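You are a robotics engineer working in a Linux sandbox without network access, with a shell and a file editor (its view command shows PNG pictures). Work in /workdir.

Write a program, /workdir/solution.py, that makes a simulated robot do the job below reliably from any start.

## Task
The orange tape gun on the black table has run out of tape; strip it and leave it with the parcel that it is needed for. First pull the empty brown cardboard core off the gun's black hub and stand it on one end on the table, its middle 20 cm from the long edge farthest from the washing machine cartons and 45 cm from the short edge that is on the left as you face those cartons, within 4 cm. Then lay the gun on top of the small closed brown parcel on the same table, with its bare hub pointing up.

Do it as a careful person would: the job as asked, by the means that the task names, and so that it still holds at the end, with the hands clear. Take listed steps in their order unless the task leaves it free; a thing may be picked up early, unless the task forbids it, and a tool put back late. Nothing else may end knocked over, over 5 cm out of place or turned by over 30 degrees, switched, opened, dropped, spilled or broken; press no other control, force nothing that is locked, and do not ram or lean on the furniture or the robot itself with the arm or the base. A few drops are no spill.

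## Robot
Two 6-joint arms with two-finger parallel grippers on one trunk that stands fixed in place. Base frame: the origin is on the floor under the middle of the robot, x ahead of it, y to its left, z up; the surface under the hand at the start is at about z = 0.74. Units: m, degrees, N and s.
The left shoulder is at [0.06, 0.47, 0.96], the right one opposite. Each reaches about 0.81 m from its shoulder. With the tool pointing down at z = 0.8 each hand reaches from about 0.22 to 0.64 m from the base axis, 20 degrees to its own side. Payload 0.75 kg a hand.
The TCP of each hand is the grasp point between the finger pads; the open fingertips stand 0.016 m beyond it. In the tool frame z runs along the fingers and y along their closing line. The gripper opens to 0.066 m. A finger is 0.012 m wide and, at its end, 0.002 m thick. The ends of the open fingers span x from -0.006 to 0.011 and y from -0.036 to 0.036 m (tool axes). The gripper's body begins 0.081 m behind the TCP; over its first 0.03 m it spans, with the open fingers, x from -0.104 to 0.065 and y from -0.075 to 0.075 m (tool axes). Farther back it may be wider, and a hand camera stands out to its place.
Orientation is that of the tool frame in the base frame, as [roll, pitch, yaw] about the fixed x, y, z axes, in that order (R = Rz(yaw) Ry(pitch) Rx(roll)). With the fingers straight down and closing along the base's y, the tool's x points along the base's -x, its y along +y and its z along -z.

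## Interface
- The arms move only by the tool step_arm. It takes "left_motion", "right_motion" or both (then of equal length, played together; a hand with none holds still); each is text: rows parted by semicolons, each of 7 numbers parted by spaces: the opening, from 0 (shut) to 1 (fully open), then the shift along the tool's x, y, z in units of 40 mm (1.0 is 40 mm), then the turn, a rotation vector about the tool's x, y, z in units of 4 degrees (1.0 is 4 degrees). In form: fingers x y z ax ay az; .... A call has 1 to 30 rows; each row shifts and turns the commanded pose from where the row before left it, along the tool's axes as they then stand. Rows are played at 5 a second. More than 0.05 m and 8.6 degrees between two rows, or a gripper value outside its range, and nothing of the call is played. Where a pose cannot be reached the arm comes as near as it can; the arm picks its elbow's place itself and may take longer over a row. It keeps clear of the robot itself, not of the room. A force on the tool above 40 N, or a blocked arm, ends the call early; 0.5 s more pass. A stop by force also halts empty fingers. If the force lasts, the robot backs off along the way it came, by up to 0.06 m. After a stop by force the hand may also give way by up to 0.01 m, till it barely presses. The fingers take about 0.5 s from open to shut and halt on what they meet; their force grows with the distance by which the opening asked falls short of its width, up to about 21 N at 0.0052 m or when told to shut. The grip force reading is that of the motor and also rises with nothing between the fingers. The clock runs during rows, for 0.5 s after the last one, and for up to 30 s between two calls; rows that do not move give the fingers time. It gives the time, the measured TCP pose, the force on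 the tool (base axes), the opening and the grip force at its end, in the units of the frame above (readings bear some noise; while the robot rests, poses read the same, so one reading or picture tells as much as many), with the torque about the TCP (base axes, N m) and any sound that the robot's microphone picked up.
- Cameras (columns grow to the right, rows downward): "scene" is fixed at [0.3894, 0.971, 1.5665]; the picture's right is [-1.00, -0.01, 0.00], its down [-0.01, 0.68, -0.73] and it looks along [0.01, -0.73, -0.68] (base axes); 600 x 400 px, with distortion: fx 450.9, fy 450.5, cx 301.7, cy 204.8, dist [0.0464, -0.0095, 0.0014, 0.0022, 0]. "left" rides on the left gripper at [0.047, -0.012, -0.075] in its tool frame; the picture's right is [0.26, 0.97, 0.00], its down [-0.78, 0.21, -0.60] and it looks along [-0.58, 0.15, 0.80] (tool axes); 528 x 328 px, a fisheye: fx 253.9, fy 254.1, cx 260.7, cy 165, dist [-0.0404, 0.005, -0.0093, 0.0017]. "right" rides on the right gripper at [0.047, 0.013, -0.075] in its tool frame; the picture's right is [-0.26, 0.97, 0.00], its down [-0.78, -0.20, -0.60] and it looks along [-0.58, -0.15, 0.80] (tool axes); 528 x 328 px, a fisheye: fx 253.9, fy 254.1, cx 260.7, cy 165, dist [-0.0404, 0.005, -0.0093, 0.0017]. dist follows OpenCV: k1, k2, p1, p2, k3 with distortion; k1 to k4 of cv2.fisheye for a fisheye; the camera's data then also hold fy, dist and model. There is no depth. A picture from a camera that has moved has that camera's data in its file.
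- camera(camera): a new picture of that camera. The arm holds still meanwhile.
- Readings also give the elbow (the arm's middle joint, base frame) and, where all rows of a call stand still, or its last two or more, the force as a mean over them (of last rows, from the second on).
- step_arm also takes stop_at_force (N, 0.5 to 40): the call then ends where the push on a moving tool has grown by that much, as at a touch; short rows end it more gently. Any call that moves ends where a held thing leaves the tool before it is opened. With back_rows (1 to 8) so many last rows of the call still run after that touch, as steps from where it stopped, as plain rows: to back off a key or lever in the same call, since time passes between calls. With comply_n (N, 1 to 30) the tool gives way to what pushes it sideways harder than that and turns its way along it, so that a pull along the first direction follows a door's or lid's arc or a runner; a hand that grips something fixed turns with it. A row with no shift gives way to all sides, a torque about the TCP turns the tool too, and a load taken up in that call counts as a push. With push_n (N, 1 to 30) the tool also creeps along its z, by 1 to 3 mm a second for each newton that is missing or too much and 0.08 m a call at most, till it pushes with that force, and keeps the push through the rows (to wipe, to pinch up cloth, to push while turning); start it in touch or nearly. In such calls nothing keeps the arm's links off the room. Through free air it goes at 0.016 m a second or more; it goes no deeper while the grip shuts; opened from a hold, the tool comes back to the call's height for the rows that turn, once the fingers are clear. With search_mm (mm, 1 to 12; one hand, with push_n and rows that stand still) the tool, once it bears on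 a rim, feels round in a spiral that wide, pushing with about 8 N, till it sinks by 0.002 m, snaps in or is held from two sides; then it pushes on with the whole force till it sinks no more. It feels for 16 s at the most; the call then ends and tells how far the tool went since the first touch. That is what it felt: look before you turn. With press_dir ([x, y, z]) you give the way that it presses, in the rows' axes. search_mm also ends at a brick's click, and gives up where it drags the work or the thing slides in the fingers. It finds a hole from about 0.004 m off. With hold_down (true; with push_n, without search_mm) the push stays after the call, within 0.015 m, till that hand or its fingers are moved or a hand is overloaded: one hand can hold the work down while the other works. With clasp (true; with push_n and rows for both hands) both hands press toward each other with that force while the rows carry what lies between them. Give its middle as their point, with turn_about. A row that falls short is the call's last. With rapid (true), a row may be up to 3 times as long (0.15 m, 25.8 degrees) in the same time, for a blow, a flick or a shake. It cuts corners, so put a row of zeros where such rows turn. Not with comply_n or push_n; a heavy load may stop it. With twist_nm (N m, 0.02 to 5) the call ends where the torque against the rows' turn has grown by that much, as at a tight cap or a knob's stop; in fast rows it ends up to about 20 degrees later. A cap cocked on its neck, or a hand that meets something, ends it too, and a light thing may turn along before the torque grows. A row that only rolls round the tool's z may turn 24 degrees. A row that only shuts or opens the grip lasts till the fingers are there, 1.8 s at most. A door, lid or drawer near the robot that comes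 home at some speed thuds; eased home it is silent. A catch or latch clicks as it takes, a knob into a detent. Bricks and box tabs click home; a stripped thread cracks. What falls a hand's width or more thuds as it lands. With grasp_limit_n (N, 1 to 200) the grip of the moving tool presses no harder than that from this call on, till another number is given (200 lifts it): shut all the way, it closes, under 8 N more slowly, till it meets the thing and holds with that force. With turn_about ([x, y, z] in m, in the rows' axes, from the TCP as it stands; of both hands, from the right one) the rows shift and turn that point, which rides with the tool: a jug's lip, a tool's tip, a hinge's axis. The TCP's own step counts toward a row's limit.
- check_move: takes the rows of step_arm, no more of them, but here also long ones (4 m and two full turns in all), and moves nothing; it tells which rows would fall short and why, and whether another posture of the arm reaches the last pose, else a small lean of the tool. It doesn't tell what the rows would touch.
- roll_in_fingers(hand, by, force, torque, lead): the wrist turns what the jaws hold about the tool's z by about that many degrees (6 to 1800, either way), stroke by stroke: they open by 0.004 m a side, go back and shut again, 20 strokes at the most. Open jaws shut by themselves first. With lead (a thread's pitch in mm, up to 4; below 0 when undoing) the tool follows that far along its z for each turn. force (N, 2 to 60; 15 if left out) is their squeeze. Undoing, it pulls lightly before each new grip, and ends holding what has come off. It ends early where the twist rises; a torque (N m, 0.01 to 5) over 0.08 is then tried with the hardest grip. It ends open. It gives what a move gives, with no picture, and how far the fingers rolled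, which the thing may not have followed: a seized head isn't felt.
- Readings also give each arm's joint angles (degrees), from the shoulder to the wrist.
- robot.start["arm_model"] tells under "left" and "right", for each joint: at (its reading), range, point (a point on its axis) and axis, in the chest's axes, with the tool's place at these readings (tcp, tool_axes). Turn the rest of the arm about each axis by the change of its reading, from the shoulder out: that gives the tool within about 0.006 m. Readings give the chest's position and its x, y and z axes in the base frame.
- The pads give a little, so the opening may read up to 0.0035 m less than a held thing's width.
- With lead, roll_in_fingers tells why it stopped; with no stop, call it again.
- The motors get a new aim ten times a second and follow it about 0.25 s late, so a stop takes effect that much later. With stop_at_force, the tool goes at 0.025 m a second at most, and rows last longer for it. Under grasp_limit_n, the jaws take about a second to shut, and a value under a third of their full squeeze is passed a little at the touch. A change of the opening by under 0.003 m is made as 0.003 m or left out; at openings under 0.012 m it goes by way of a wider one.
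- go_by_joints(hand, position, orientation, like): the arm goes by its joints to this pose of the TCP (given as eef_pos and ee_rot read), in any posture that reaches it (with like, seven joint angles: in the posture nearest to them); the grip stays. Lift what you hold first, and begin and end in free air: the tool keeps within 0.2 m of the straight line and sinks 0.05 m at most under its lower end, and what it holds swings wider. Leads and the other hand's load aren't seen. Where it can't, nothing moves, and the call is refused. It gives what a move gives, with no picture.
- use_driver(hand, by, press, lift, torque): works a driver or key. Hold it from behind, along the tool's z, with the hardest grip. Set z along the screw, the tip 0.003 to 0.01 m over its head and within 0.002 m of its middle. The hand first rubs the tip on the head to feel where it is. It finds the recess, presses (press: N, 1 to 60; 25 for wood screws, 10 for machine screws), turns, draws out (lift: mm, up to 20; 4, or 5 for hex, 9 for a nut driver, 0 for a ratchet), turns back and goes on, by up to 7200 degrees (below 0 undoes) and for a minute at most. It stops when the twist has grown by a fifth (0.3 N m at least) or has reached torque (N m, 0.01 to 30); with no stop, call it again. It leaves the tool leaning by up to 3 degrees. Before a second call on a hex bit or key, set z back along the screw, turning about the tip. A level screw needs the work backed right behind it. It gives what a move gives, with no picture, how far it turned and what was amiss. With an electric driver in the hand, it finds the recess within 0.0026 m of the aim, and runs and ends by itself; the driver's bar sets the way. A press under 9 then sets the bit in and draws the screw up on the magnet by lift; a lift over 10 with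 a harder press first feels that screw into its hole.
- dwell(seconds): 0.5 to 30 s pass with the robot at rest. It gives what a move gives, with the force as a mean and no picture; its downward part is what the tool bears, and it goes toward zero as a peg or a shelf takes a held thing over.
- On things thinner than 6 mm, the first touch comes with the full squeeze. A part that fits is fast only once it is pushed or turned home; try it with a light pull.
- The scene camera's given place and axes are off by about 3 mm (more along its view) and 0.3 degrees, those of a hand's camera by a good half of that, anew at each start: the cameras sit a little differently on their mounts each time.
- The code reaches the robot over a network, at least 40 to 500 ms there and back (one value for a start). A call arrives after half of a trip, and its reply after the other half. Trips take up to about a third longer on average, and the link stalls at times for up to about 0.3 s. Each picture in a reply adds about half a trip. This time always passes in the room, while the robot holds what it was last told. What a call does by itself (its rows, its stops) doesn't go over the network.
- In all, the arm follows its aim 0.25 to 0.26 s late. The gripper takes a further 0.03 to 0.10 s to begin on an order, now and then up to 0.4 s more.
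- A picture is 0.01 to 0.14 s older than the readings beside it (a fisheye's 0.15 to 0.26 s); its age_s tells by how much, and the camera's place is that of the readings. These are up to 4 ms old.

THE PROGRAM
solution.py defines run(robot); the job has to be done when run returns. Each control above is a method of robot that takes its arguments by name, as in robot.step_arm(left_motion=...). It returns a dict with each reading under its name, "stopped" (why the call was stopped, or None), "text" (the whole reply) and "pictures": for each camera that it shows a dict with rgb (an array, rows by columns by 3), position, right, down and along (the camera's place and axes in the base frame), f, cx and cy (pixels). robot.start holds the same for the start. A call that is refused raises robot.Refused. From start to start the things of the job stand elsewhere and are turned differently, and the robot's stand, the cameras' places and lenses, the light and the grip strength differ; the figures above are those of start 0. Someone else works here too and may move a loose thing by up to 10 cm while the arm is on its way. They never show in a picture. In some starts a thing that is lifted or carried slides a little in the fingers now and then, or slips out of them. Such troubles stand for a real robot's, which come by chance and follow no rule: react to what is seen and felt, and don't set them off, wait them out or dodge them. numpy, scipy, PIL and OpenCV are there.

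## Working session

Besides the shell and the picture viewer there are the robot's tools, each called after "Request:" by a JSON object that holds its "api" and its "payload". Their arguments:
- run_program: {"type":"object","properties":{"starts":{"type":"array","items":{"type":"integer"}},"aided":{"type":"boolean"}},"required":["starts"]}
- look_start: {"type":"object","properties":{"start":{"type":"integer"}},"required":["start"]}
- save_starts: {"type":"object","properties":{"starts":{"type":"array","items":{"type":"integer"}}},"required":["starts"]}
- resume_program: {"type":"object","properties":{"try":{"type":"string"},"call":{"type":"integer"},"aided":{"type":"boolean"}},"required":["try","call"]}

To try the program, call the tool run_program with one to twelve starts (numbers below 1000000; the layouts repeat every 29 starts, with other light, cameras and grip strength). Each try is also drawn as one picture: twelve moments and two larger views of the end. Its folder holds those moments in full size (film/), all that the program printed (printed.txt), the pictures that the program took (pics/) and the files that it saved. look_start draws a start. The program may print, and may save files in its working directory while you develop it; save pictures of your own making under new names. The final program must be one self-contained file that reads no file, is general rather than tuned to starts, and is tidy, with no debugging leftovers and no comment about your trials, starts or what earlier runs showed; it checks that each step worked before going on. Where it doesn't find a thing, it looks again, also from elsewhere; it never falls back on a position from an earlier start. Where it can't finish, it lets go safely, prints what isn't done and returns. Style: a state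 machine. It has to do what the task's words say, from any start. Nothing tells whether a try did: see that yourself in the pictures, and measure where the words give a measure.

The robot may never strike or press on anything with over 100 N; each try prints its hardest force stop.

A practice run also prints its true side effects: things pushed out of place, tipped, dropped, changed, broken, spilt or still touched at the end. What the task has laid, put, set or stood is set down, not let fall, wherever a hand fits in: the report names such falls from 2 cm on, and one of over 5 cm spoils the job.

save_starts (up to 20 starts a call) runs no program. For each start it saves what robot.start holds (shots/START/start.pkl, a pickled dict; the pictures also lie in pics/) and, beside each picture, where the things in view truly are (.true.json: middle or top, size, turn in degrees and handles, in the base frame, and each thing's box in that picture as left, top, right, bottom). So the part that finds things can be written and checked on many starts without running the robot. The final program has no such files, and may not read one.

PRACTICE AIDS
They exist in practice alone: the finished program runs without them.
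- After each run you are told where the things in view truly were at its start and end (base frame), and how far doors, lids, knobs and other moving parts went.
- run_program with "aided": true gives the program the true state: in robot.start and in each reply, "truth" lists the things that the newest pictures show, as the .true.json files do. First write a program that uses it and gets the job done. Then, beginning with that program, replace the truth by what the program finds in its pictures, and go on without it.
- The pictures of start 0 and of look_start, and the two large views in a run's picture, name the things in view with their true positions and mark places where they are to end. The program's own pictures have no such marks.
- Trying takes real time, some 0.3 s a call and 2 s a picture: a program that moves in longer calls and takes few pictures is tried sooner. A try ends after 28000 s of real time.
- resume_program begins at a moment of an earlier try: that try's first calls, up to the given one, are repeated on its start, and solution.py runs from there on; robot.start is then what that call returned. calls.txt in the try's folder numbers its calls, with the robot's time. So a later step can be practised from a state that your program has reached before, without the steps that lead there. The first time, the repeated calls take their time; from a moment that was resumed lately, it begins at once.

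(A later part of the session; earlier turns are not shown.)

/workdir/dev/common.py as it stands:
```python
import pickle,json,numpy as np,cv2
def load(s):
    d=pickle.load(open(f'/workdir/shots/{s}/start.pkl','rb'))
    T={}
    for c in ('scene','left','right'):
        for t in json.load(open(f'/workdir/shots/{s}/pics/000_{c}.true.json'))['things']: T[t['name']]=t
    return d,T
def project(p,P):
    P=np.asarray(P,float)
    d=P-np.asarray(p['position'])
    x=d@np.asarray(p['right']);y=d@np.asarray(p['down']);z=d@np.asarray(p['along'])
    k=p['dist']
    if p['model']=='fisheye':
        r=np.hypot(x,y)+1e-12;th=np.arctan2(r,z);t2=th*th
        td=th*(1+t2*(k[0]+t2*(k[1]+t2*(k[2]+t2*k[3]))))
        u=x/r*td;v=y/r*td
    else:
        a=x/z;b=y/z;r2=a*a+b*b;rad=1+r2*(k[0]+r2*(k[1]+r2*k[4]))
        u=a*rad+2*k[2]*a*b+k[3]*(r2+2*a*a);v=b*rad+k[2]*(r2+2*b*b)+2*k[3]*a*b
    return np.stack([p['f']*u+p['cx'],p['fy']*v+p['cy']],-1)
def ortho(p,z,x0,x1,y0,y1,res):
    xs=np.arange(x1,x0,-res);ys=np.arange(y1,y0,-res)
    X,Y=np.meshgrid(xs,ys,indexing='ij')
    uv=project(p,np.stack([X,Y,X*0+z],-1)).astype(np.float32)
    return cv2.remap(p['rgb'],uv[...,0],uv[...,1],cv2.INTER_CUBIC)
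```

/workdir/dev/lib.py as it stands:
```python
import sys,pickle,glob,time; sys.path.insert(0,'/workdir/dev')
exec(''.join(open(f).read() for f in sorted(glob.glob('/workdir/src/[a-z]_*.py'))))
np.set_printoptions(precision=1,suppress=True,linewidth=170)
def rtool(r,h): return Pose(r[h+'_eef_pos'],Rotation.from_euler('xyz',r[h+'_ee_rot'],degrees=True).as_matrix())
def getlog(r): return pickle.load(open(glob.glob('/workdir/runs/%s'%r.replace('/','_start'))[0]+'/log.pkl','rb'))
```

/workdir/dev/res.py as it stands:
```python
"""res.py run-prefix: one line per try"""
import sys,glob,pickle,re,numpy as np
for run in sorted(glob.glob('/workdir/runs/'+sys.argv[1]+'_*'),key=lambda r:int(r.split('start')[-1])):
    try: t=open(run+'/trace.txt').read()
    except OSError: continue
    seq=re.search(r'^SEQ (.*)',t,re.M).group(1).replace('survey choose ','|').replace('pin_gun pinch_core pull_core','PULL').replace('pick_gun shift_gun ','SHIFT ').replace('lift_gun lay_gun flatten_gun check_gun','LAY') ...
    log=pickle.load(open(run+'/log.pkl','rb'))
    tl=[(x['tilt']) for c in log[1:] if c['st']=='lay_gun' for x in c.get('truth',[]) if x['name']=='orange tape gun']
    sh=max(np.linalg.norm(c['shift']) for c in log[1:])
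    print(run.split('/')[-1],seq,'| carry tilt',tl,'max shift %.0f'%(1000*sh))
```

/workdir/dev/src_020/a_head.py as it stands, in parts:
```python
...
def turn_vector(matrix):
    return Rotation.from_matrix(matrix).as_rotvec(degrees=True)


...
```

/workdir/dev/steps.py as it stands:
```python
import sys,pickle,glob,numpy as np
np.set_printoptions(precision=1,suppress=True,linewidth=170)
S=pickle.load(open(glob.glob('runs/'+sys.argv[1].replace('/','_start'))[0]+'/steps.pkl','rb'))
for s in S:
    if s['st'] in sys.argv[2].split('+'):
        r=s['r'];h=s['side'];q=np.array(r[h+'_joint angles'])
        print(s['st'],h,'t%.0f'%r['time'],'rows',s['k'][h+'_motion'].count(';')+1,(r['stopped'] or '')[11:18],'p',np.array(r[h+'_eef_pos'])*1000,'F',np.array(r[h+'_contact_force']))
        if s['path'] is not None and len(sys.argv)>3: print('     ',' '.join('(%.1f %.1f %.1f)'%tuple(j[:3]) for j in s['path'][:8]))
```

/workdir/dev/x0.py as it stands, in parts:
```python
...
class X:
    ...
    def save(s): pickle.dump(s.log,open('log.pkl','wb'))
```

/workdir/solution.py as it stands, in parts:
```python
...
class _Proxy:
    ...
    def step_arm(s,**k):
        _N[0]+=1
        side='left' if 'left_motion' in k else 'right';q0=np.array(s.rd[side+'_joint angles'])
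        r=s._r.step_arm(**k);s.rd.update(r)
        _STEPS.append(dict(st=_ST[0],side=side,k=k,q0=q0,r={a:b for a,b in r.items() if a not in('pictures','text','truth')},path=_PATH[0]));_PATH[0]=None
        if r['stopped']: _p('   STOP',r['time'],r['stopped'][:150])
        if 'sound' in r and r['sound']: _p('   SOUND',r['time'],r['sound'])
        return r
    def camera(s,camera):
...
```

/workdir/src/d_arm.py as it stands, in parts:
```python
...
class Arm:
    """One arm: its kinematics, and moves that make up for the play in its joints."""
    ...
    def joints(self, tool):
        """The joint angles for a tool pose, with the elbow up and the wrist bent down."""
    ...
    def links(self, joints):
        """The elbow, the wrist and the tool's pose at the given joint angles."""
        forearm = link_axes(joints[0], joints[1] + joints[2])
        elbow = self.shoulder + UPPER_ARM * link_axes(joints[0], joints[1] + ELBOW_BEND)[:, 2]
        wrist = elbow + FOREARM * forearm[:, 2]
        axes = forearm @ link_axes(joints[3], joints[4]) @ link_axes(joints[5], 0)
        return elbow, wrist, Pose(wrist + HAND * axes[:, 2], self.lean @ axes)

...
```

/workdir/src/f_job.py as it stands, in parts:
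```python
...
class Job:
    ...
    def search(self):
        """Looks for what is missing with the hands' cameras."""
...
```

```bash
cd /workdir; grep -nE "^==|plan_|spot_risk|gun\*? \[|'gun'" runs/029_start11/trace.txt | cut -c1-190 | head -100; python3 dev/res.py 029 | cut -c1-200
```

```text
1:== survey t0 call 0 shift [0. 0. 0.]
2:  pic 1 scene t10 ('core', [0.397, -0.277, 0.783], 60.0, 0) ('gun', [0.487, -0.316, 0.782], -90.0, 0) ('parcel', [0.541, 0.135, 0.8], 111.0, 0)
6:      locate gun [523.8 -72.9 860. ] yaw 101 tilt 0.0 m0.18 s0.16 c0.13 BAD
7:      locate gun* [628.4 -35.8 886.6] yaw 79 tilt 0.0 m0.20 s0.17 c0.09 BAD
8:      locate gun [ 398.6 -275.   740. ] yaw -0 tilt 0.0 m0.94 s0.80 c0.91 ok
9:      locate gun* [ 376.4 -298.3  766.6] yaw 11 tilt 0.0 m0.73 s0.62 c0.70 ok
11:== choose t10 call 3 shift [0. 0. 0.]
12:     spot_risk 35.82
13:     plan_spot 1.10 [ 250. -100.  740.] 15
15:== pick_gun t10 call 3 shift [0. 0. 0.]
16:  pic 2 right t26 ('core', [0.397, -0.277, 0.783], 60.0, 0) ('gun', [0.487, -0.316, 0.782], -90.0, 0) ('parcel', [0.541, 0.135, 0.8], 111.0, 0)
17:      locate gun [ 396.1 -276.8  740.1] yaw 2 tilt 3.0 m0.87 s0.49 c0.47 ok
18:      locate gun* [ 383.5 -279.7  757.3] yaw 3 tilt 6.5 m0.47 s0.28 c0.42 BAD
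19:  pic 3 scene t26 ('core', [0.397, -0.277, 0.783], 60.0, 0) ('gun', [0.487, -0.316, 0.782], -90.0, 0) ('parcel', [0.541, 0.135, 0.8], 111.0, 0)
22:  pic 4 right t30 ('core', [0.397, -0.277, 0.783], 60.0, 0) ('gun', [0.487, -0.316, 0.782], -90.0, 0) ('parcel', [0.541, 0.135, 0.8], 111.0, 0)
23:      track gun [ 398.  -280.9  736.8] yaw 1 tilt 0.5 m0.77 s0.33 c0.00 ok
28:== shift_gun t35 call 11 shift [ 2.1 -6.1 -2.6]
31:== survey t48 call 15 shift [ 2.1 -6.1 -2.6]
32:  pic 5 scene t52 ('core', [0.225, -0.116, 0.782], 80.0, 0) ('gun', [0.322, -0.121, 0.782], -70.0, 0) ('parcel', [0.541, 0.135, 0.8], 111.0, 0)
35:      locate gun [633.6   3.7 857.4] yaw -141 tilt 0.0 m0.20 s0.19 c0.10 BAD
36:      locate gun* [647.1  -6.7 884. ] yaw -157 tilt 0.0 m0.23 s0.21 c0.10 BAD
37:      locate gun [ 229.8 -120.4  737.4] yaw 19 tilt 0.0 m0.80 s0.68 c0.81 ok
38:      locate gun* [ 219.2 -147.7  764. ] yaw 25 tilt 0.0 m0.53 s0.46 c0.54 BAD
40:== choose t52 call 17 shift [ 2.1 -6.1 -2.6]
41:     spot_risk 2.06
42:     plan_spot 1.55 [ 250.  -100.   737.4] 15
44:== pick_gun t52 call 17 shift [ 2.1 -6.1 -2.6]
45:  pic 6 right t66 ('core', [0.225, -0.116, 0.782], 80.0, 0) ('gun', [0.322, -0.121, 0.782], -70.0, 0) ('parcel', [0.541, 0.135, 0.8], 111.0, 0)
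46:      locate gun [ 223.3 -123.6  740.1] yaw 23 tilt 1.4 m0.86 s0.45 c0.29 ok
47:      locate gun* [ 223.3 -123.6  740.1] yaw 23 tilt 15.7 m0.86 s0.44 c0.29 BAD
48:  pic 7 scene t66 ('core', [0.225, -0.116, 0.782], 80.0, 0) ('gun', [0.322, -0.121, 0.782], -70.0, 0) ('parcel', [0.541, 0.135, 0.8], 111.0, 0)
51:  pic 8 right t70 ('core', [0.225, -0.116, 0.782], 80.0, 0) ('gun', [0.322, -0.121, 0.782], -70.0, 0) ('parcel', [0.541, 0.135, 0.8], 111.0, 0)
52:      track gun [ 223.5 -119.6  738.3] yaw 21 tilt 0.2 m0.90 s0.39 c0.00 ok
57:== shift_gun t75 call 25 shift [-1.9 -1.8 -1.7]
60:== survey t80 call 28 shift [-1.9 -1.8 -1.7]
61:  pic 9 scene t84 ('core', [0.248, -0.125, 0.782], 60.0, 0) ('gun', [0.338, -0.163, 0.782], -89.0, 0) ('parcel', [0.541, 0.135, 0.8], 111.0, 0)
64:      locate gun [522.1 -74.6 858.3] yaw 101 tilt 0.0 m0.17 s0.16 c0.11 BAD
65:      locate gun* [685.   68.7 884.9] yaw 134 tilt 0.0 m0.22 s0.17 c0.07 BAD
66:      locate gun [ 247.7 -123.9  738.3] yaw 0 tilt 0.0 m0.91 s0.77 c0.86 ok
67:      locate gun* [ 224.8 -154.2  764.9] yaw 15 tilt 0.0 m0.65 s0.56 c0.60 ok
69:== choose t84 call 30 shift [-1.9 -1.8 -1.7]
70:     spot_risk 12.18
71:     plan_spot 1.16 [ 250.  -100.   738.3] 15
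73:== pick_gun t84 call 30 shift [-1.9 -1.8 -1.7]
74:  pic 10 right t98 ('core', [0.248, -0.125, 0.782], 60.0, 0) ('gun', [0.338, -0.163, 0.782], -89.0, 0) ('parcel', [0.541, 0.135, 0.8], 111.0, 0)
75:      locate gun [ 247.7 -127.9  738.1] yaw 2 tilt 0.2 m0.83 s0.48 c0.39 ok
76:      locate gun* [ 231.9 -132.5  762.9] yaw 4 tilt 3.5 m0.45 s0.28 c0.39 BAD
77:  pic 11 scene t98 ('core', [0.248, -0.125, 0.782], 60.0, 0) ('gun', [0.338, -0.163, 0.782], -89.0, 0) ('parcel', [0.541, 0.135, 0.8], 111.0, 0)
80:  pic 12 right t102 ('core', [0.248, -0.125, 0.782], 60.0, 0) ('gun', [0.338, -0.163, 0.782], -89.0, 0) ('parcel', [0.541, 0.135, 0.8], 111.0, 0)
81:      track gun [ 247.7 -128.1  738.4] yaw 1 tilt 0.5 m0.76 s0.33 c0.00 ok
85:== shift_gun t107 call 38 shift [-0.7 -3.4 -2. ]
88:== survey t112 call 41 shift [-0.7 -3.4 -2. ]
89:  pic 13 scene t116 ('core', [0.25, -0.112, 0.782], 57.0, 0) ('gun', [0.338, -0.155, 0.782], -92.0, 0) ('parcel', [0.541, 0.135, 0.8], 111.0, 0)
92:      locate gun [509.3 -96.9 858. ] yaw 94 tilt 0.0 m0.19 s0.17 c0.11 BAD
93:      locate gun* [686.   65.7 884.6] yaw 134 tilt 0.0 m0.22 s0.17 c0.07 BAD
94:      locate gun [ 251.5 -113.8  738. ] yaw -2 tilt 0.0 m0.90 s0.76 c0.80 ok
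95:      locate gun* [ 226.9 -142.1  764.6] yaw 12 tilt 0.0 m0.67 s0.57 c0.60 ok
96:== choose t116 call 43 shift [-0.7 -3.4 -2. ]
97:     spot_risk 2.23
98:     plan_spot 1.13 [ 250. -100.  738.] 15
99:== pick_gun t116 call 43 shift [-0.7 -3.4 -2. ]
100:  pic 14 right t125 ('core', [0.25, -0.112, 0.782], 57.0, 0) ('gun', [0.338, -0.155, 0.782], -92.0, 0) ('parcel', [0.541, 0.135, 0.8], 111.0, 0)
101:      locate gun [ 250.6 -114.4  741.1] yaw -1 tilt 0.2 m0.78 s0.41 c0.37 ok
102:      locate gun* [ 235.2 -117.   760.9] yaw 1 tilt 4.2 m0.38 s0.22 c0.38 BAD
103:  pic 15 scene t125 ('core', [0.25, -0.112, 0.782], 57.0, 0) ('gun', [0.338, -0.155, 0.782], -92.0, 0) ('parcel', [0.541, 0.135, 0.8], 111.0, 0)
106:  pic 16 right t130 ('core', [0.25, -0.112, 0.782], 57.0, 0) ('gun', [0.338, -0.155, 0.782], -92.0, 0) ('parcel', [0.541, 0.135, 0.8], 111.0, 0)
107:      track gun [ 249.3 -115.6  737.8] yaw -2 tilt 0.4 m0.75 s0.33 c0.00 ok
112:== shift_gun t134 call 51 shift [-1.4 -2.7  1.3]
115:== survey t139 call 54 shift [-1.4 -2.7  1.3]
116:  pic 17 scene t144 ('core', [0.237, -0.117, 0.783], 74.0, 0) ('gun', [0.333, -0.132, 0.782], -76.0, 0) ('parcel', [0.541, 0.135, 0.8], 111.0, 0)
119:      locate gun [596.9  55.4 861.3] yaw -121 tilt 0.0 m0.21 s0.19 c0.06 BAD
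120:      locate gun* [625.   46.7 887.8] yaw -136 tilt 0.0 m0.20 s0.19 c0.10 BAD
121:      locate gun [ 237.9 -116.8  741.3] yaw 14 tilt 0.0 m0.88 s0.75 c0.87 ok
122:      locate gun* [ 234.9 -152.   767.8] yaw 32 tilt 0.0 m0.59 s0.54 c0.54 ok
124:== choose t144 call 56 shift [-1.4 -2.7  1.3]
125:     spot_risk 1.76
126:     plan_spot 1.32 [ 250.  -100.   741.3] 15
128:== pick_gun t144 call 56 shift [-1.4 -2.7  1.3]
129:  pic 18 right t157 ('core', [0.237, -0.117, 0.783], 74.0, 0) ('gun', [0.333, -0.132, 0.782], -76.0, 0) ('parcel', [0.541, 0.135, 0.8], 111.0, 0)
130:      locate gun [ 237.5 -120.8  739.6] yaw 16 tilt 0.3 m0.90 s0.50 c0.34 ok
131:      locate gun* [ 222.8 -127.1  764.6] yaw 18 tilt 4.6 m0.48 s0.28 c0.29 BAD
132:  pic 19 scene t157 ('core', [0.237, -0.117, 0.783], 74.0, 0) ('gun', [0.333, -0.132, 0.782], -76.0, 0) ('parcel', [0.541, 0.135, 0.8], 111.0, 0)
135:  pic 20 right t161 ('core', [0.237, -0.117, 0.783], 74.0, 0) ('gun', [0.333, -0.132, 0.782], -76.0, 0) ('parcel', [0.541, 0.135, 0.8], 111.0, 0)
136:      track gun [ 237.6 -120.2  738.9] yaw 15 tilt 0.4 m0.82 s0.35 c0.00 ok
140:== shift_gun t166 call 64 shift [-0.8 -2.4 -0.7]
143:== survey t170 call 67 shift [-0.8 -2.4 -0.7]
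144:  pic 21 scene t174 ('core', [0.238, -0.103, 0.782], 73.0, 0) ('gun', [0.334, -0.12, 0.782], -77.0, 0) ('parcel', [0.541, 0.135, 0.8], 111.0, 0)
147:      locate gun [669.6  22.5 859.3] yaw -141 tilt 0.0 m0.18 s0.17 c0.07 BAD
148:      locate gun* [648.5 -17.2 885.8] yaw -157 tilt 0.0 m0.22 s0.19 c0.10 BAD
149:      locate gun [ 238.7 -103.   739.3] yaw 13 tilt 0.0 m0.88 s0.75 c0.83 ok
150:      locate gun* [ 234.8 -138.2  765.8] yaw 31 tilt 0.0 m0.62 s0.57 c0.52 ok
151:== choose t174 call 69 shift [-0.8 -2.4 -0.7]
152:     spot_risk 0.79
153:     plan_spot 1.29 [ 250.  -100.   739.3] 15
154:== pin_gun t174 call 69 shift [-0.8 -2.4 -0.7]
155:     plan_pull 0.54
156:  pic 22 left t190 ('core', [0.238, -0.103, 0.782], 73.0, 0) ('gun', [0.334, -0.12, 0.782], -77.0, 0) ('parcel', [0.541, 0.135, 0.8], 111.0, 0)
157:      locate gun [ 238.9 -108.7  738.6] yaw 16 tilt 1.4 m0.89 s0.52 c0.46 ok
158:      locate gun* [248.9 -82.1 769.1] yaw 9 tilt 5.7 m0.35 s0.21 c0.39 BAD
159:  pic 23 scene t190 ('core', [0.238, -0.103, 0.782], 73.0, 0) ('gun', [0.334, -0.12, 0.782], -77.0, 0) ('parcel', [0.541, 0.135, 0.8], 111.0, 0)
029_start6 |SHIFT |pin_gun pinch_core ease_core pull_core stand_core |LAY |finish | carry tilt [2] max shift 21
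029_start11 |SHIFT |SHIFT |SHIFT |SHIFT |SHIFT |pin_gun pinch_core ease_core pull_core stand_core |lift_gun lay_gun! lay_gun! lay_gun! lay_gun! lay_gun! lay_gun! lay_gun! lay_gun! lay_gun! lay_gun! la
029_start13 |draw_gun |SHIFT |pin_gun pinch_core ease_core pull_core stand_core |LAY |finish | carry tilt [6] max shift 27
029_start18 |SHIFT |pin_gun pinch_core ease_core pull_core stand_core |LAY |finish | carry tilt [4] max shift 16
029_start22 |SHIFT |pin_gun pinch_core ease_core pull_core stand_core |LAY |finish | carry tilt [3] max shift 9
029_start23 |SHIFT |pin_gun pinch_core ease_core pull_core stand_core |LAY |finish | carry tilt [2] max shift 10
```

View /workdir/runs/029_start11/film.png

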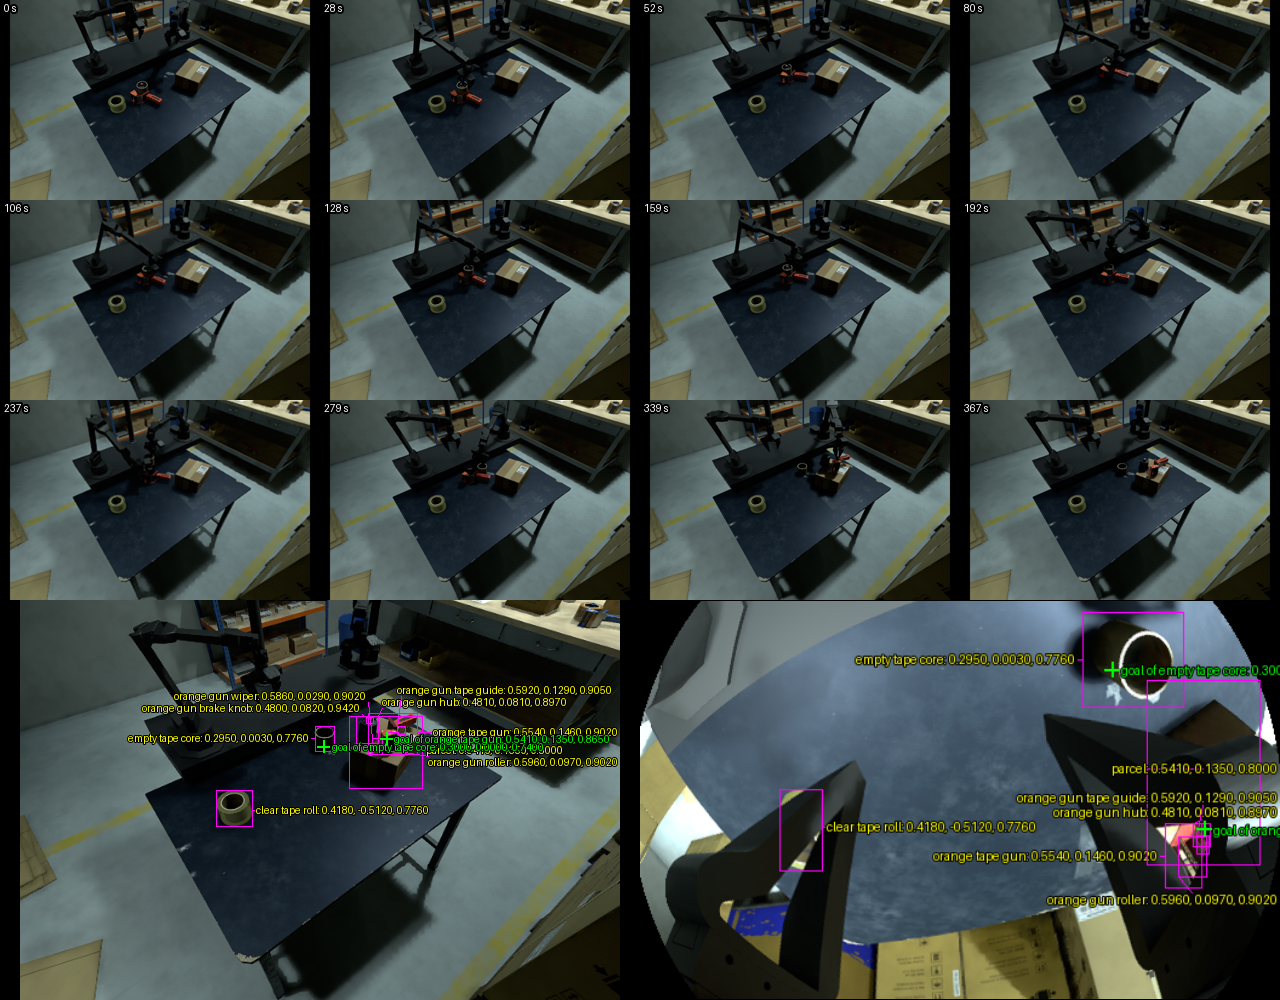

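```bash
cd /workdir; cat > dev/x3.py <<'E'
exec(open('dev/lib.py').read())
from common import load
np.set_printoptions(precision=1,suppress=True,linewidth=170)
class Rb: start=load(0)[0]
rd=dict(Rb.start);L,R=Arm(Rb,'left',rd),Arm(Rb,'right',rd)
import re
for run in sorted(sum((glob.glob('runs/%s_*'%a) for a in sys.argv[1:]),[])):
    S=pickle.load(open(run+'/steps.pkl','rb'))
    t=open(run+'/trace.txt').read()
    for i,s in enumerate(S):
        if s['st']=='shift_gun' and s['path'] is not None and float(s['k']['right_motion'].split()[0])==0:
            j=i
            while S[j+1]['path'] is None and float(S[j+1]['k']['right_motion'].split()[0])==0: j+=1
            rd.update(S[j]['r']);R.lean=np.eye(3)
            want=R.links(s['path'][-1])[2];got=R.tool
            print(run[5:],'move',(want.p-R.links(s['path'][0])[2].p)*1000,'err',(got.p-want.p)*1000,turn_vector(got.R@want.R.T),'F',np.array(rd['right_contact_force']),'dq',R.joints(got)-s['path'][-1])
E
python3 dev/x3.py 029 025 | cut -c1-200
```

```text
Traceback (most recent call last):
  File "/workdir/dev/x3.py", line 8, in <module>
    S=pickle.load(open(run+'/steps.pkl','rb'))
                  ~~~~^^^^^^^^^^^^^^^^^^^^^^^
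FileNotFoundError: [Errno 2] No such file or directory: 'runs/025_start0/steps.pkl'
```

```bash
cd /workdir; ls runs/*/steps.pkl | wc -l; ls runs/*/steps.pkl | cut -d/ -f2 | tr '\n' ' '; python3 dev/x3.py 029 026 | cut -c1-200
```

```text
7
026_start22 029_start11 029_start13 029_start18 029_start22 029_start23 029_start6 026_start22 move [-129.9  150.8    0.3] err [ 2.3 -1.8 -1.1] [-0.1  0.   0. ] F [ -8.9 -12.2   3.3] dq [-0.3  0.2 -0.2 -0.1  0.1 -0.3]
029_start11 move [-147.5  202.5   -0. ] err [ 1.1 -1.9 -0.3] [-0.3  0.2  0.1] F [-10.2 -15.8   0.2] dq [-0.3  0.1 -0.1  0.   0.4 -0.3]
029_start11 move [26.1  9.8  0. ] err [-3.2  0.3 -0.7] [0.1 0.4 0.4] F [-13.3 -14.2   0.5] dq [ 0.2 -0.1  0.4  0.5 -0.1 -0.5]
029_start11 move [ 3.7 49.2  0.4] err [ 1.4 -1.4 -1.5] [-0.5  0.1  0.1] F [-11.  -14.7   2.3] dq [-0.1  0.4 -0.4 -0.3  0.5 -0.1]
029_start11 move [ 1.7 40.  -0. ] err [ 1.  -4.  -1.1] [-0.4  0.1 -0.1] F [-11.3 -16.5   1.5] dq [-0.3 -0.1  0.4 -0.2  0.  -0.1]
029_start11 move [12.1 19.8  0.3] err [-1.3  0.8 -0.9] [-0.4  0.3  0. ] F [-10.7 -16.1  -0.2] dq [ 0.2  0.3 -0.4 -0.1  0.6  0.3]
029_start13 move [-121.1    9.9    0. ] err [ 1.3 -1.1  1.3] [ 0.1 -0.5 -0.3] F [13.   8.8 -8.2] dq [-0.1 -0.3  0.3  0.9 -0.4 -1. ]
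029_start18 move [-185.8  128.9    1.1] err [ 2.1 -1.7 -2.4] [-0.5  0.1 -0.2] F [ 12.5  11.9 -11. ] dq [-0.2  0.5 -0.3 -0.6  0.3  0.4]
029_start22 move [-129.8  150.9    0.1] err [ 2.9 -2.  -1.2] [-0.3 -0.2 -0. ] F [ -9.5 -12.1  -0.1] dq [-0.3  0.2 -0.2 -0.4  0.1 -0. ]
029_start23 move [-155.5  124.8    0.1] err [-0.6  1.1 -1. ] [-0.2  0.2 -0.1] F [ 6.4  8.2 -8.6] dq [ 0.1  0.3 -0.4  0.   0.3  0.2]
029_start6 move [-154.2  126.5   -0.3] err [-2.1 -0.5  1.6] [-0.   0.2  0.4] F [ -2.5  -4.2 -10.6] dq [ 0.1 -0.4  0.3  0.2  0.2 -0.4]
```

```bash
cd /workdir; cat > dev/x4.py <<'E'
import sys,glob,re,pickle,numpy as np
from scipy.spatial.transform import Rotation as Ro
for run in sorted(sum((glob.glob('runs/%s_*'%a) for a in sys.argv[1:]),[])):
    try: L=open(run+'/trace.txt').read().split('\n')
    except OSError: continue
    log=pickle.load(open(run+'/log.pkl','rb'))
    spot=None;wait=False;pic=None
    for l in L:
        m=re.search(r'plan_spot \S+ \[(.*)\] (\S+)',l)
        if m: spot=[float(x) for x in m[1].split()][:2]+[float(m[2])]
        m=re.match(r'  pic (\d+) right',l)
        if m: pic=int(m[1])
        if l.startswith('== shift_gun'): wait=True
        m=re.search(r"pic \d+ scene.*\('core', \[(.*?)\].*\('gun', \[.*?\], (\S+),",l)
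        if wait and m:
            wait=False;c=[1000*float(x) for x in m[1].split(',')][:2]+[float(m[2])+90]
            R=Ro.from_euler('xyz',log[pic]['state']['right_ee_rot'],degrees=True).as_matrix()
            print(run[5:],'lean %.0f'%np.degrees(np.arccos(-R[2,2])),spot,'err',np.round(np.subtract(c,spot)))
E
python3 dev/x4.py 029 025 021| cut -c1-200; python3 dev/steps.py 029/11 shift_gun | head -20
```

```text
021_start10 lean 46 [310.0, -40.0, 0.0] err [-5. -6.  2.]
021_start13 lean 42 [330.0, -20.0, -15.0] err [11.  0. -3.]
021_start14 lean 44 [330.0, 0.0, 0.0] err [ 4.  2. -2.]
021_start19 lean 32 [290.0, -60.0, 0.0] err [-10.   1.   1.]
021_start5 lean 47 [330.0, 20.0, 0.0] err [-12.  -2.   5.]
025_start0 lean 17 [270.0, -60.0, -15.0] err [-9. -4.  4.]
025_start20 lean 31 [270.0, -60.0, 0.0] err [-2.  8. -5.]
025_start21 lean 12 [270.0, -80.0, 30.0] err [-6.  1. -3.]
025_start22 lean 15 [270.0, -80.0, 0.0] err [-4. -5.  6.]
025_start23 lean 2 [250.0, -80.0, -15.0] err [-1. -5. -1.]
025_start25 lean 31 [310.0, -20.0, 0.0] err [ 0. -4.  2.]
025_start27 lean 14 [270.0, -80.0, 30.0] err [-31.  21. -12.]
025_start28 lean 44 [330.0, 0.0, 0.0] err [ 3. -3. -1.]
029_start11 lean 3 [250.0, -100.0, 15.0] err [-25. -16.   5.]
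029_start11 lean 3 [250.0, -100.0, 15.0] err [ -2. -25. -14.]
029_start11 lean 3 [250.0, -100.0, 15.0] err [  0. -12. -17.]
029_start11 lean 3 [250.0, -100.0, 15.0] err [-13. -17.  -1.]
029_start11 lean 3 [250.0, -100.0, 15.0] err [-12.  -3.  -2.]
029_start13 lean 43 [330.0, -20.0, -15.0] err [11.  1. -4.]
029_start18 lean 16 [270.0, -80.0, -15.0] err [-6. -2.  3.]
029_start22 lean 15 [270.0, -80.0, 0.0] err [-5. -5.  6.]
029_start23 lean 3 [250.0, -80.0, -15.0] err [-5. -1. -1.]
029_start6 lean 4 [250.0, -80.0, -15.0] err [-4.  3. -4.]
shift_gun right t41 rows 30  p [ 389.2 -167.4  812.5] F [-10.4 -10.2   2.6]
shift_gun right t45 rows 15  p [337.5 -95.3 812.8] F [-10.2 -15.8   0.2]
shift_gun right t46 rows 2  p [336.6 -93.4 813.2] F [ -8.4 -13.4   1.3]
shift_gun right t48 rows 6  p [333.8 -96.2 865.1] F [  0.4  -0.3 -14.9]
shift_gun right t77 rows 5  p [332.7 -93.2 812.9] F [-13.3 -14.2   0.5]
shift_gun right t78 rows 2  p [333.6 -93.3 812.7] F [-5.5 -7.2  2.3]
shift_gun right t80 rows 7  p [333.2 -97.2 864.8] F [ -1.5  -0.5 -15.1]
shift_gun right t109 rows 9  p [337.4 -96.  813. ] F [-11.  -14.7   2.3]
shift_gun right t110 rows 2  p [335.9 -94.4 813. ] F [-7.1 -9.8  2.6]
shift_gun right t112 rows 7  p [334.2 -96.3 864.6] F [  0.5  -0.5 -15.6]
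shift_gun right t136 rows 7  p [337.  -98.1 812.4] F [-11.3 -16.5   1.5]
shift_gun right t137 rows 2  p [336.1 -96.5 812.9] F [ -9.1 -13.7   2.3]
shift_gun right t139 rows 7  p [334.9 -97.  863.8] F [ -1.   -0.6 -15.4]
shift_gun right t167 rows 4  p [334.8 -93.2 813.3] F [-10.7 -16.1  -0.2]
shift_gun right t168 rows 2  p [335.1 -92.6 813.8] F [ -9.8 -13.2   1.3]
shift_gun right t170 rows 6  p [334.4 -94.8 864.2] F [  0.3  -0.1 -15.6]
```

```bash
cd /workdir; sed -n 18,32p runs/029_start11/calls.txt | cut -c1-150; python3 - <<'E'
import pickle
S=pickle.load(open('runs/029_start11/steps.pkl','rb'))
ks=[s['k'] for s in S if s['st']=='shift_gun' and 76<s['r']['time']<81]
open('solution.py','w').write('KS=%r\n'%ks+'''
def run(robot):
    def look():
        for cam in ('right','scene'):
            c=robot.camera(camera=cam)
        print([(t['name'][-8:],t.get('centre'),t.get('yaw'),t.get('tilt')) for t in c['truth'] if t['name'] in('orange tape gun','empty tape core')])
    look()
    for k in KS:
        r=robot.step_arm(**k);print(r['right_eef_pos'],r['right_ee_rot'],r['right_width']);look()
''')
E
```

```text
18 66.3 s step_arm
19 66.3 s camera
20 68.1 s camera
21 70.1 s step_arm
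22 70.2 s camera
23 72.5 s step_arm
24 74.0 s step_arm
25 75.2 s step_arm
26 76.8 s step_arm
27 77.9 s step_arm
28 79.9 s step_arm
29 84.1 s step_arm
30 84.2 s camera
31 98.1 s step_arm
32 98.1 s camera
```

Request:
{"api": "resume_program", "payload": {"try": "029_start11", "call": 25, "aided": true}}

```text
start 11: the program ran to its end; ended at 81 s after 11 calls; force stops 0; side effects: tape gun is still touched; picture: runs/030_start11/film.png
truly, at the start (base frame, m): empty tape core middle [0.397, -0.277, 0.783], turned 60.0 degrees; packing table top [0.505, -0.15, 0.74], turned -90.0 degrees; orange tape gun middle [0.487, -0.316, 0.782], turned -90.0 degrees; parcel middle [0.541, 0.135, 0.8], turned 111.0 degrees; orange gun brake knob middle [0.397, -0.278, 0.823], turned to 0.0 degrees (shut 0.0, open 180.0); orange gun hub middle [0.397, -0.279, 0.777], turned to -0.0 degrees (shut 0.0, open 360.0); orange gun wiper middle [0.396, -0.396, 0.782], turned to 0.0 degrees (shut -20.0, open 50.0); orange gun roller middle [0.461, -0.376, 0.782], turned to -0.0 degrees (shut 0.0, open 360.0); orange gun tape guide middle [0.488, -0.358, 0.786], turned to -0.2 degrees (shut 0.0, open 38.0)
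truly, at the end (base frame, m): empty tape core middle [0.235, -0.106, 0.833], turned 75.0 degrees; packing table top [0.505, -0.15, 0.74], turned -90.0 degrees; orange tape gun middle [0.331, -0.121, 0.828], turned -75.0 degrees; parcel middle [0.541, 0.135, 0.8], turned 111.0 degrees; orange gun tape guide middle [0.343, -0.161, 0.832], turned to -0.2 degrees (shut 0.0, open 38.0); orange gun roller middle [0.321, -0.186, 0.83], turned to -0.0 degrees (shut 0.0, open 360.0); orange gun brake knob middle [0.237, -0.106, 0.873], turned to 0.0 degrees (shut 0.0, open 180.0); orange gun hub middle [0.234, -0.108, 0.828], turned to -0.0 degrees (shut 0.0, open 360.0); orange gun wiper middle [0.263, -0.222, 0.835], turned to -0.0 degrees (shut -20.0, open 50.0); clear tape roll middle [0.418, -0.512, 0.776], turned -165.0 degrees
truly, parts that move: orange gun brake knob turns from 0 (shut) to 180 (open) degrees: 0 at the start, 0 to 0 on the way, 0 at the end; orange gun hub turns from 0 (shut) to 360 (open) degrees: -0 at the start, -0 to -0 on the way, -0 at the end; orange gun wiper turns from -20 (shut) to 50 (open) degrees: 0 at the start, 0 to 0 on the way, -0 at the end; orange gun roller turns from 0 (shut) to 360 (open) degrees: -0 at the start, -0 to -0 on the way, -0 at the end; orange gun tape guide turns from 0 (shut) to 38 (open) degrees: -0.2 at the start, -0.2 to -0.2 on the way, -0.2 at the end
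[('ape core', [0.223, -0.118, 0.784], 81.0, 1), ('tape gun', [0.321, -0.122, 0.782], -69.0, 1)]
[0.3324, -0.0929, 0.8129] [177.8, 2.2, -68.8] 0.0105
[('ape core', [0.242, -0.1, 0.802], 76.0, 13), ('tape gun', [0.336, -0.115, 0.783], -75.0, 13)]
[0.333, -0.0931, 0.8128] [177.8, 2.2, -69.4] 0.0346
[('ape core', [0.234, -0.103, 0.787], 75.0, 3), ('tape gun', [0.331, -0.117, 0.783], -75.0, 3)]
[0.3329, -0.0972, 0.8646] [177.0, 1.7, -69.2] 0.0343
[('ape core', [0.234, -0.106, 0.835], 75.0, 5), ('tape gun', [0.33, -0.122, 0.827], -75.0, 5)]
```

```bash
cd /workdir; ls runs/030_start11/pics; python3 - <<'E'
from PIL import Image
import glob
fs=sorted(glob.glob('runs/030_start11/pics/*right.png'))
ims=[Image.open(f).convert('RGB') for f in fs][-4:]
W,H=ims[0].size
o=Image.new('RGB',(2*W,2*H))
for i,m in enumerate(ims): o.paste(m,(i%2*W,i//2*H))
o=o.point(lambda v:int(255*(v/255)**.7)).resize((int(2.5*W),int(2.5*H)));o.save('dev/z.png')
E
sed -n 1,110p src/b_shapes.py
```

```text
034_right.json
034_right.png
035_scene.json
035_scene.png
037_right.json
037_right.png
038_scene.json
038_scene.png
040_right.json
040_right.png
041_scene.json
041_scene.png
043_right.json
043_right.png
044_scene.json
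044_scene.png
# ---------------------------------------------------------------- what the things look like

POINT, NORMAL, TANGENT, FACING, EITHER, WIDTH = slice(0, 3), slice(3, 6), slice(6, 9), 9, 10, 11


def circle(radius, count=32):
    angle = np.arange(count) * 2 * np.pi / count
    return radius * np.c_[np.cos(angle), np.sin(angle)]


def rectangle(length, width):
    return np.array([[-1, -1], [1, -1], [1, 1], [-1, 1]]) * [length / 2, width / 2]


def outline(corners, z, step=4, bright_inside=True, closed=True, facing=0, either=False, width=100):
    """Edge samples of a level, anticlockwise polygon: point, normal to the bright side, tangent and flags.

    With facing 1 (or -1) a sample counts only if the camera is on its bright (or dark) side.
    With either, the light decides which side is the bright one. width is that of the bright side.
    """
    corners = np.array(corners, float)
    ends = np.roll(corners, -1, axis=0)
    rows = []
    for a, b in list(zip(corners, ends))[:None if closed else -1]:
        count = max(1, round(np.linalg.norm(b - a) / step))
        tx, ty = unit(b - a) * (1 if bright_inside else -1)
        for share in (np.arange(count) + 0.5) / count:
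            rows.append([*(a + share * (b - a)) * MM, z * MM, -ty, tx, 0, tx, ty, 0, facing, either, width * MM])
    return np.array(rows)


def beside(corners, z, offset, step):
    """Points that run along a polygon, offset to its inside."""
    samples = outline(corners, z, step)
    return samples[:, POINT] + samples[:, NORMAL] * offset * MM


class Shape(namedtuple("Shape", "name edges probes posts middle grid yaws least_match rest",
                       defaults=[Pose([0, 0, 0])])):
    """A thing that rests in a known way.

    edges: samples for the exact fit. probes: (colour cue, points, weight) for the rough search.
    posts: upright cylinders (x, y, radius, top) that fill the thing. yaws: its distinct turns.
    least_match: what a true sighting reaches. rest: its pose in a level frame on what bears it.
    """

    least_seen, most_tilt = 0.15, 10

    def resting(self, rest):
        """The same thing in another pose of rest."""
        probes = []
        for cue, points, weight in self.probes:
            points = rest.apply(points)
            levels = np.round(points[:, 2], 2)
            probes += [(cue, points[levels == z], weight * np.mean(levels == z)) for z in np.unique(levels)]
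        return self._replace(probes=probes, rest=rest)

    def edges_from(self, eye):
        """The edge samples that the thing itself does not hide from a point."""
        points = self.edges[:, POINT]
        rays = eye - points
        shown = (self.edges[:, FACING] * np.sum(rays * self.edges[:, NORMAL], axis=1) >= 0) & (rays[:, 2] > 0.005)
        for x, y, radius, top in self.posts:
            run = rays[:, :2] * ((top - points[:, 2]) / np.maximum(rays[:, 2], 0.005))[:, None]
            to_post = [x, y] - points[:, :2]
            share = np.clip(np.sum(run * to_post, axis=1) / (np.sum(run * run, axis=1) + 1e-12), 0, 1)
            gap = np.linalg.norm(to_post - share[:, None] * run, axis=1)
            shown &= (top < points[:, 2] + 0.003) | (gap > radius)
        return self.edges[shown]


class Tube(Shape):
    """The core in any pose. Its edges are the outer and the inner circle of each end."""

    least_seen, most_tilt = 0.24, 180

    def edges_from(self, eye):
        points = self.edges[:, POINT]
        rays = eye - points
        outer = np.hypot(*points[:, :2].T) > CORE_RADIUS
        end_in_view = unit(rays)[:, 2] * np.sign(points[:, 2] - CORE_HEIGHT / 2) > 0.12
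        wall_in_view = np.sum(rays[:, :2] * points[:, :2], axis=1) > 0
        at_other_end = points + rays * (CORE_HEIGHT / np.maximum(np.abs(rays[:, 2:]), 1e-3))
        seen_through = np.hypot(*at_other_end[:, :2].T) < CORE_INSIDE - 0.003
        rows = [self.edges[end_in_view | np.where(outer, wall_in_view, seen_through)]]
        aside = math.hypot(*eye[:2])
        for side in (1, -1) * (aside > 1.2 * CORE_OUTSIDE):
            outward = turn(UP * (angle_of(eye[1], eye[0]) + side * math.degrees(math.acos(CORE_OUTSIDE / aside))))[:, 0]
            rows += [[*(CORE_OUTSIDE * outward + z * UP), *-outward, *UP, 0, 0, 0.1]
                     for z in np.linspace(0.006, CORE_HEIGHT - 0.006, 10)]
        return np.vstack(rows)


# The gun lies on its base plate; its origin is under the hub, and the handle runs toward x.
TOP_PLATE = [(19.7, -114.6), (22.7, -117.9), (36.2, -117.4), (70.3, -107.9), (75.2, -103.6),
             (76.7, -95.7), (74.4, -87.5), (68.6, -83.4), (34.0, -77.3), (19.3, -77.9),
             (16.2, -80.3)]
HANDLE = [(96.5, -30.0), (108.1, -27.0), (118.0, -16.4), (131.8, -15.2), (141.6, -8.4),
          (153.8, -7.3), (163.6, -0.8), (176.5, 1.0), (188.0, 7.3), (206.5, 8.8), (210.1, 15.0),
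          (199.9, 43.5), (191.9, 45.6), (176.0, 36.4), (135.2, 23.8), (105.6, 7.6), (93.2, 4.3)]
INLAY = [(126.2, 8.6), (128.2, -6.1), (195.0, 16.9), (189.2, 33.1)]
WALL = [(82.9, -57.2), (95.4, -56.0), (88.9, 8.0), (77.4, 6.4)]
LABEL = [(60.9, -53.1), (77.8, -51.4), (74.8, -17.0), (58.1, -18.5)]
WALL_TOP, KNOB_TOP = 0.0734, 0.093

GUN_EDGES = np.vstack([
    outline(TOP_PLATE, 84), outline(HANDLE, 56, closed=False), outline(WALL, 73.4, either=True),
    outline(INLAY, 56.3, bright_inside=False), outline(LABEL, 3),
    outline([(88, 12.3), (45, 13.3)], 3, closed=False),
    outline([(0, -45), (14.4, -105)], 3, closed=False)])
```

View /workdir/dev/z.png

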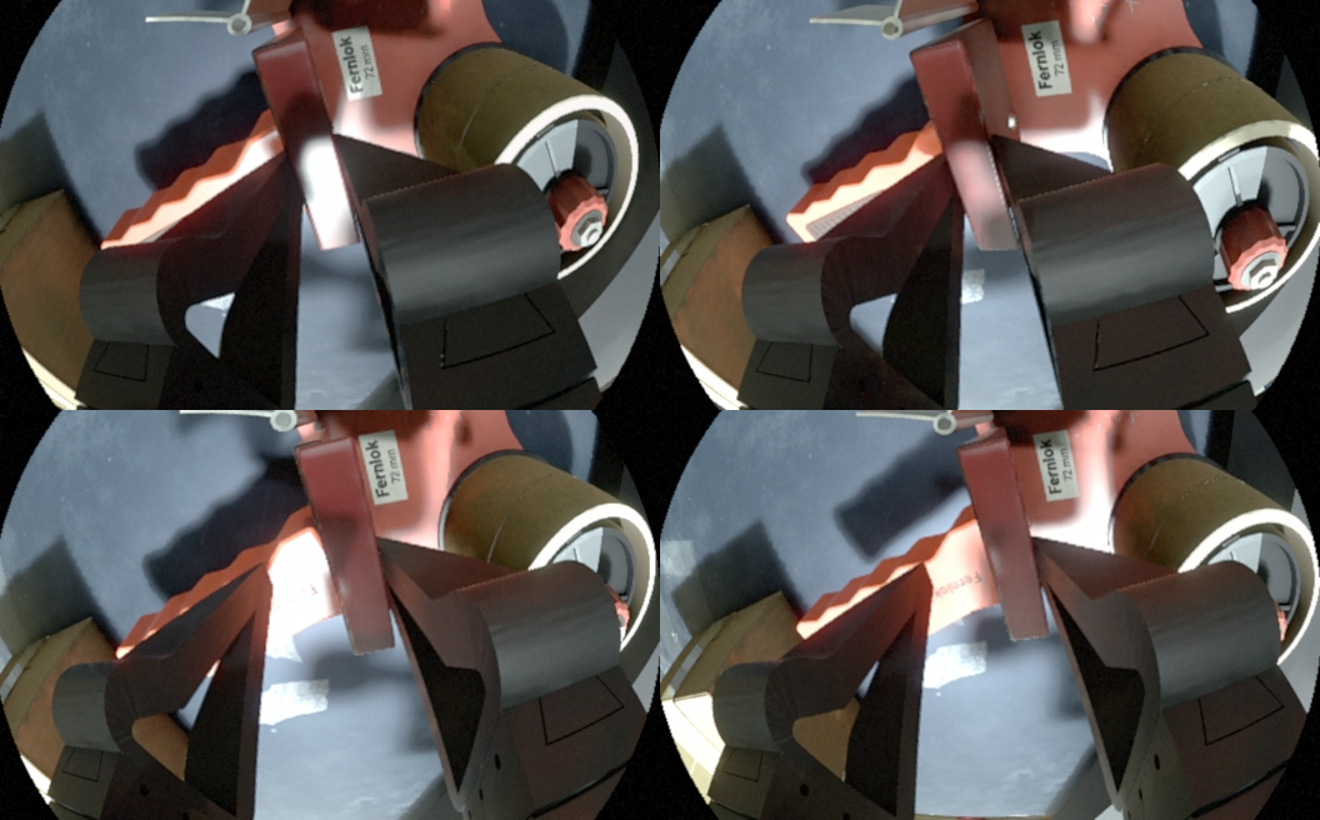

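```bash
cd /workdir; cat dev/lib.py; sed -n 110,208p src/b_shapes.py; cat runs/030_start11/pics/043_right.json | head -c 900
```

```text
import sys,pickle,glob,time; sys.path.insert(0,'/workdir/dev')
exec(''.join(open(f).read() for f in sorted(glob.glob('/workdir/src/[a-z]_*.py'))))
np.set_printoptions(precision=1,suppress=True,linewidth=170)
def rtool(r,h): return Pose(r[h+'_eef_pos'],Rotation.from_euler('xyz',r[h+'_ee_rot'],degrees=True).as_matrix())
def getlog(r): return pickle.load(open(glob.glob('/workdir/runs/%s'%r.replace('/','_start'))[0]+'/log.pkl','rb'))
    outline([(0, -45), (14.4, -105)], 3, closed=False)])
GUN_PROBES = [
    ("orange", beside(TOP_PLATE, 84, 6, 15), 0.3), ("orange", beside(HANDLE, 56, 3, 15), 0.4),
    ("orange", beside(WALL, 73, 5, 30), 0.15), ("orange", np.array([[0, 0, 0.088]]), 0.05),
    ("orange", beside(HANDLE[3:14], 45, -22, 25), -0.3),
    ("orange", np.c_[circle(0.028, 10), np.full(10, 0.07)], -0.15),
    ("red", np.array([[30, -55, 3], [50, -45, 3], [60, 0, 3], [50, -70, 3]]) * MM, 0.1)]
GUN_POSTS = np.array(
    [(0, 0, 13, 93), (64, -97, 14, 84), (35, -98, 21, 84), (97, -65, 4, 78), (89, -82, 6, 78),
     (112, -71, 6, 55), (0, -118, 14, 78)]
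    + [(83.5 + 0.1 * s, 2 - s, 6, 73) for s in range(0, 56, 9)]
    + [(105 + 18 * s, -10 + 7.4 * s, 16, 56) for s in range(6)]) * MM


def rim_edges(z):
    return np.vstack([outline(circle(radius / MM), z, 10, radius > CORE_RADIUS, width=4.6)
                      for radius in (CORE_OUTSIDE, CORE_INSIDE)])


def rim_probes(z, weight):
    def ring(radius):
        return np.c_[circle(radius, 20), np.full(20, z)] * MM
    return [("ridge", ring(40), weight), ("ridge", ring(29), -0.5 * weight)]


def end_up(core, up=UP):
    """The core's pose with that end as its top which points up."""
    return core if core.R[:, 2] @ up >= 0 else core * OTHER_END


def core_shape(core):
    """What to fit to a core in this pose: where it is upright, its top rim is enough."""
    return CORE if core.tilt < 8 else TUBE


def gun_shape(seat):
    """The gun with its core at this height on the hub, or bare if that is None."""
    if seat is None:
        edges, probes, hub = outline(circle(12, 12), 88.5, 10), [], [0, 0, 0.036, 0.070]
    else:
        top = seat + CORE_HEIGHT
        edges, probes, hub = rim_edges(top / MM), rim_probes(top / MM, 0.3), [0, 0, 0.043, top]
        edges[:, :2] += [0.0005, 0.001]
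    return Shape("gun", np.vstack([GUN_EDGES, edges]), GUN_PROBES + probes, np.vstack([GUN_POSTS, hub]),
                 GUN_MIDDLE, 0.004, ALL_ROUND, 0.55)


ALL_ROUND = np.arange(0, 360, 5.0)
GUN_MIDDLE = np.array([0.085, -0.035, 0.0])
# The gun nearly balances on the edge under its wall, and also rests tipped onto its handle.
WALL_NORMAL = unit(np.array([1.0, 0.1, 0.0]))
TIPPED = Pose([0, 0, 0]).turned(turn(np.cross(UP, WALL_NORMAL) * 17), [0.095, -0.037, 0])
BARE_GUN, LOADED_GUN = gun_shape(None), gun_shape(CORE_SEAT)
CORE = Shape("core", rim_edges(72),
             rim_probes(72, 1.0) + [("slate", np.c_[circle(0.02, 6), np.full(6, 0.005)], -0.5)],
             np.array([[0, 0, 0.043, 0.072]]), np.zeros(3), 0.002, [0.0], 0.7)
TUBE = Tube(*CORE._replace(edges=np.vstack([rim_edges(0), rim_edges(72)]), grid=0.005, least_match=0.65))
CORE_MIDDLE = UP * CORE_HEIGHT / 2
OTHER_END = Pose(2 * CORE_MIDDLE, turn([0, 180, 0]))
# Where a fallen core's middle may be, on the table or on the gun, and the ways that its axis may point.
TABLE_SPOTS = np.array(list(itertools.product(range(-380, 381, 10), range(-570, 571, 10), [42]))) * MM
GUN_SPOTS = np.array(list(itertools.product(range(-60, 131, 10), range(-130, 61, 10), (80, 110)))) * MM
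TUBE_AXES = [turn(UP * yaw) @ turn([0, tilt, 0])
             for tilt, span, step in ((0, 1, 1), (30, 360, 60), (60, 360, 36), (90, 180, 30))
             for yaw in range(0, span, step)]
ROLL = Shape("roll", np.vstack([outline(circle(37.7), 72, 10, False), outline(circle(58), 72, 10)]),
             rim_probes(72, 0.5) + [("olive", np.c_[circle(0.051, 20), np.full(20, 0.072)], 0.7)],
             np.array([[0, 0, 0.060, 0.072]]), np.zeros(3), 0.003, [0.0], 0.7)

LID = rectangle(*np.array(PARCEL_SIZE[:2]) / MM)
PARCEL_CORNERS = np.array([[x, y, z] for z in (0, 120) for x, y in LID]) * MM
PARCEL = Shape("parcel",
               np.vstack([outline(LID, 120, 10), outline(LID, 0, 25, facing=-1),
                          outline([(-120, -24), (120, -24)], 120, 15, closed=False),
                          outline([(120, 24), (-120, 24)], 120, 15, closed=False)]),
               [("tan", beside(LID, 120, 12, 35), 0.6), ("tan", beside(LID, 120, 60, 60), 0.4),
                ("tan", beside(LID, 120, -14, 35), -0.6), ("warm", beside(LID, 0, 12, 60), 0.3),
                ("warm", beside(LID, 0, -16, 60), -0.3)],
               np.zeros((0, 4)), np.zeros(3), 0.007, np.arange(0, 180, 5.0), 0.5)

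# The table's edge next to the robot is left out: the robot's stand often hides it.
BOARD = rectangle(*np.array(TABLE_SIZE) / MM)
BOARD_EDGE = outline(BOARD, 0, 35, closed=False)
TABLE = Shape("table",
              np.vstack([outline(BOARD, 0, 20, False, closed=False, facing=-1, either=True),
                         outline(BOARD, -18, 20, False, closed=False, facing=1, either=True)]),
              [("slate", BOARD_EDGE[:, POINT] + 0.012 * BOARD_EDGE[:, NORMAL], 2.0),
               ("slate", BOARD_EDGE[:, POINT] - 0.012 * BOARD_EDGE[:, NORMAL], -2.0),
               ("slate", beside(BOARD, 0, 80, 120), 0.5)],
              np.zeros((0, 4)), np.zeros(3), 0.006, np.arange(-30, 30.5, 1.0), 0.35)

# The hull of a finger in the tool's axes, with y counted outward from its pad.
FINGER = np.array([[11, 0, 17], [-3, 0, 17], [11, 3, 17], [17, 38, -26], [-10, 38, -26],
                   [17, 45, -60], [16, 0, -60], [-15, 0, -60]]) * MM
# The outline of a fingertip as the hand's camera sees it, and where it may truly be instead.
FINGER_OUTLINE = np.array([[10, 18.5, -4], [8.8, 0.1, 16], [-1.2, 0, 16], [-4.5, 0, 0]]) * MM
MOUNT_ERRORS = np.array(list(itertools.product(range(-6, 7), range(-6, 7), range(-9, 10)))) * 0.75 * MM


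{"position": [0.343, -0.147, 0.9382], "right": [-0.9929, -0.1032, 0.0589], "down": [-0.0464, 0.7929, 0.6076], "along": [-0.1094, 0.6006, -0.7921], "f": 253.9, "cx": 260.7, "cy": 165.0, "fy": 254.1, "dist": [-0.0404, 0.005, -0.0093, 0.0017], "model": "fisheye", "age_s": 0.213}
```

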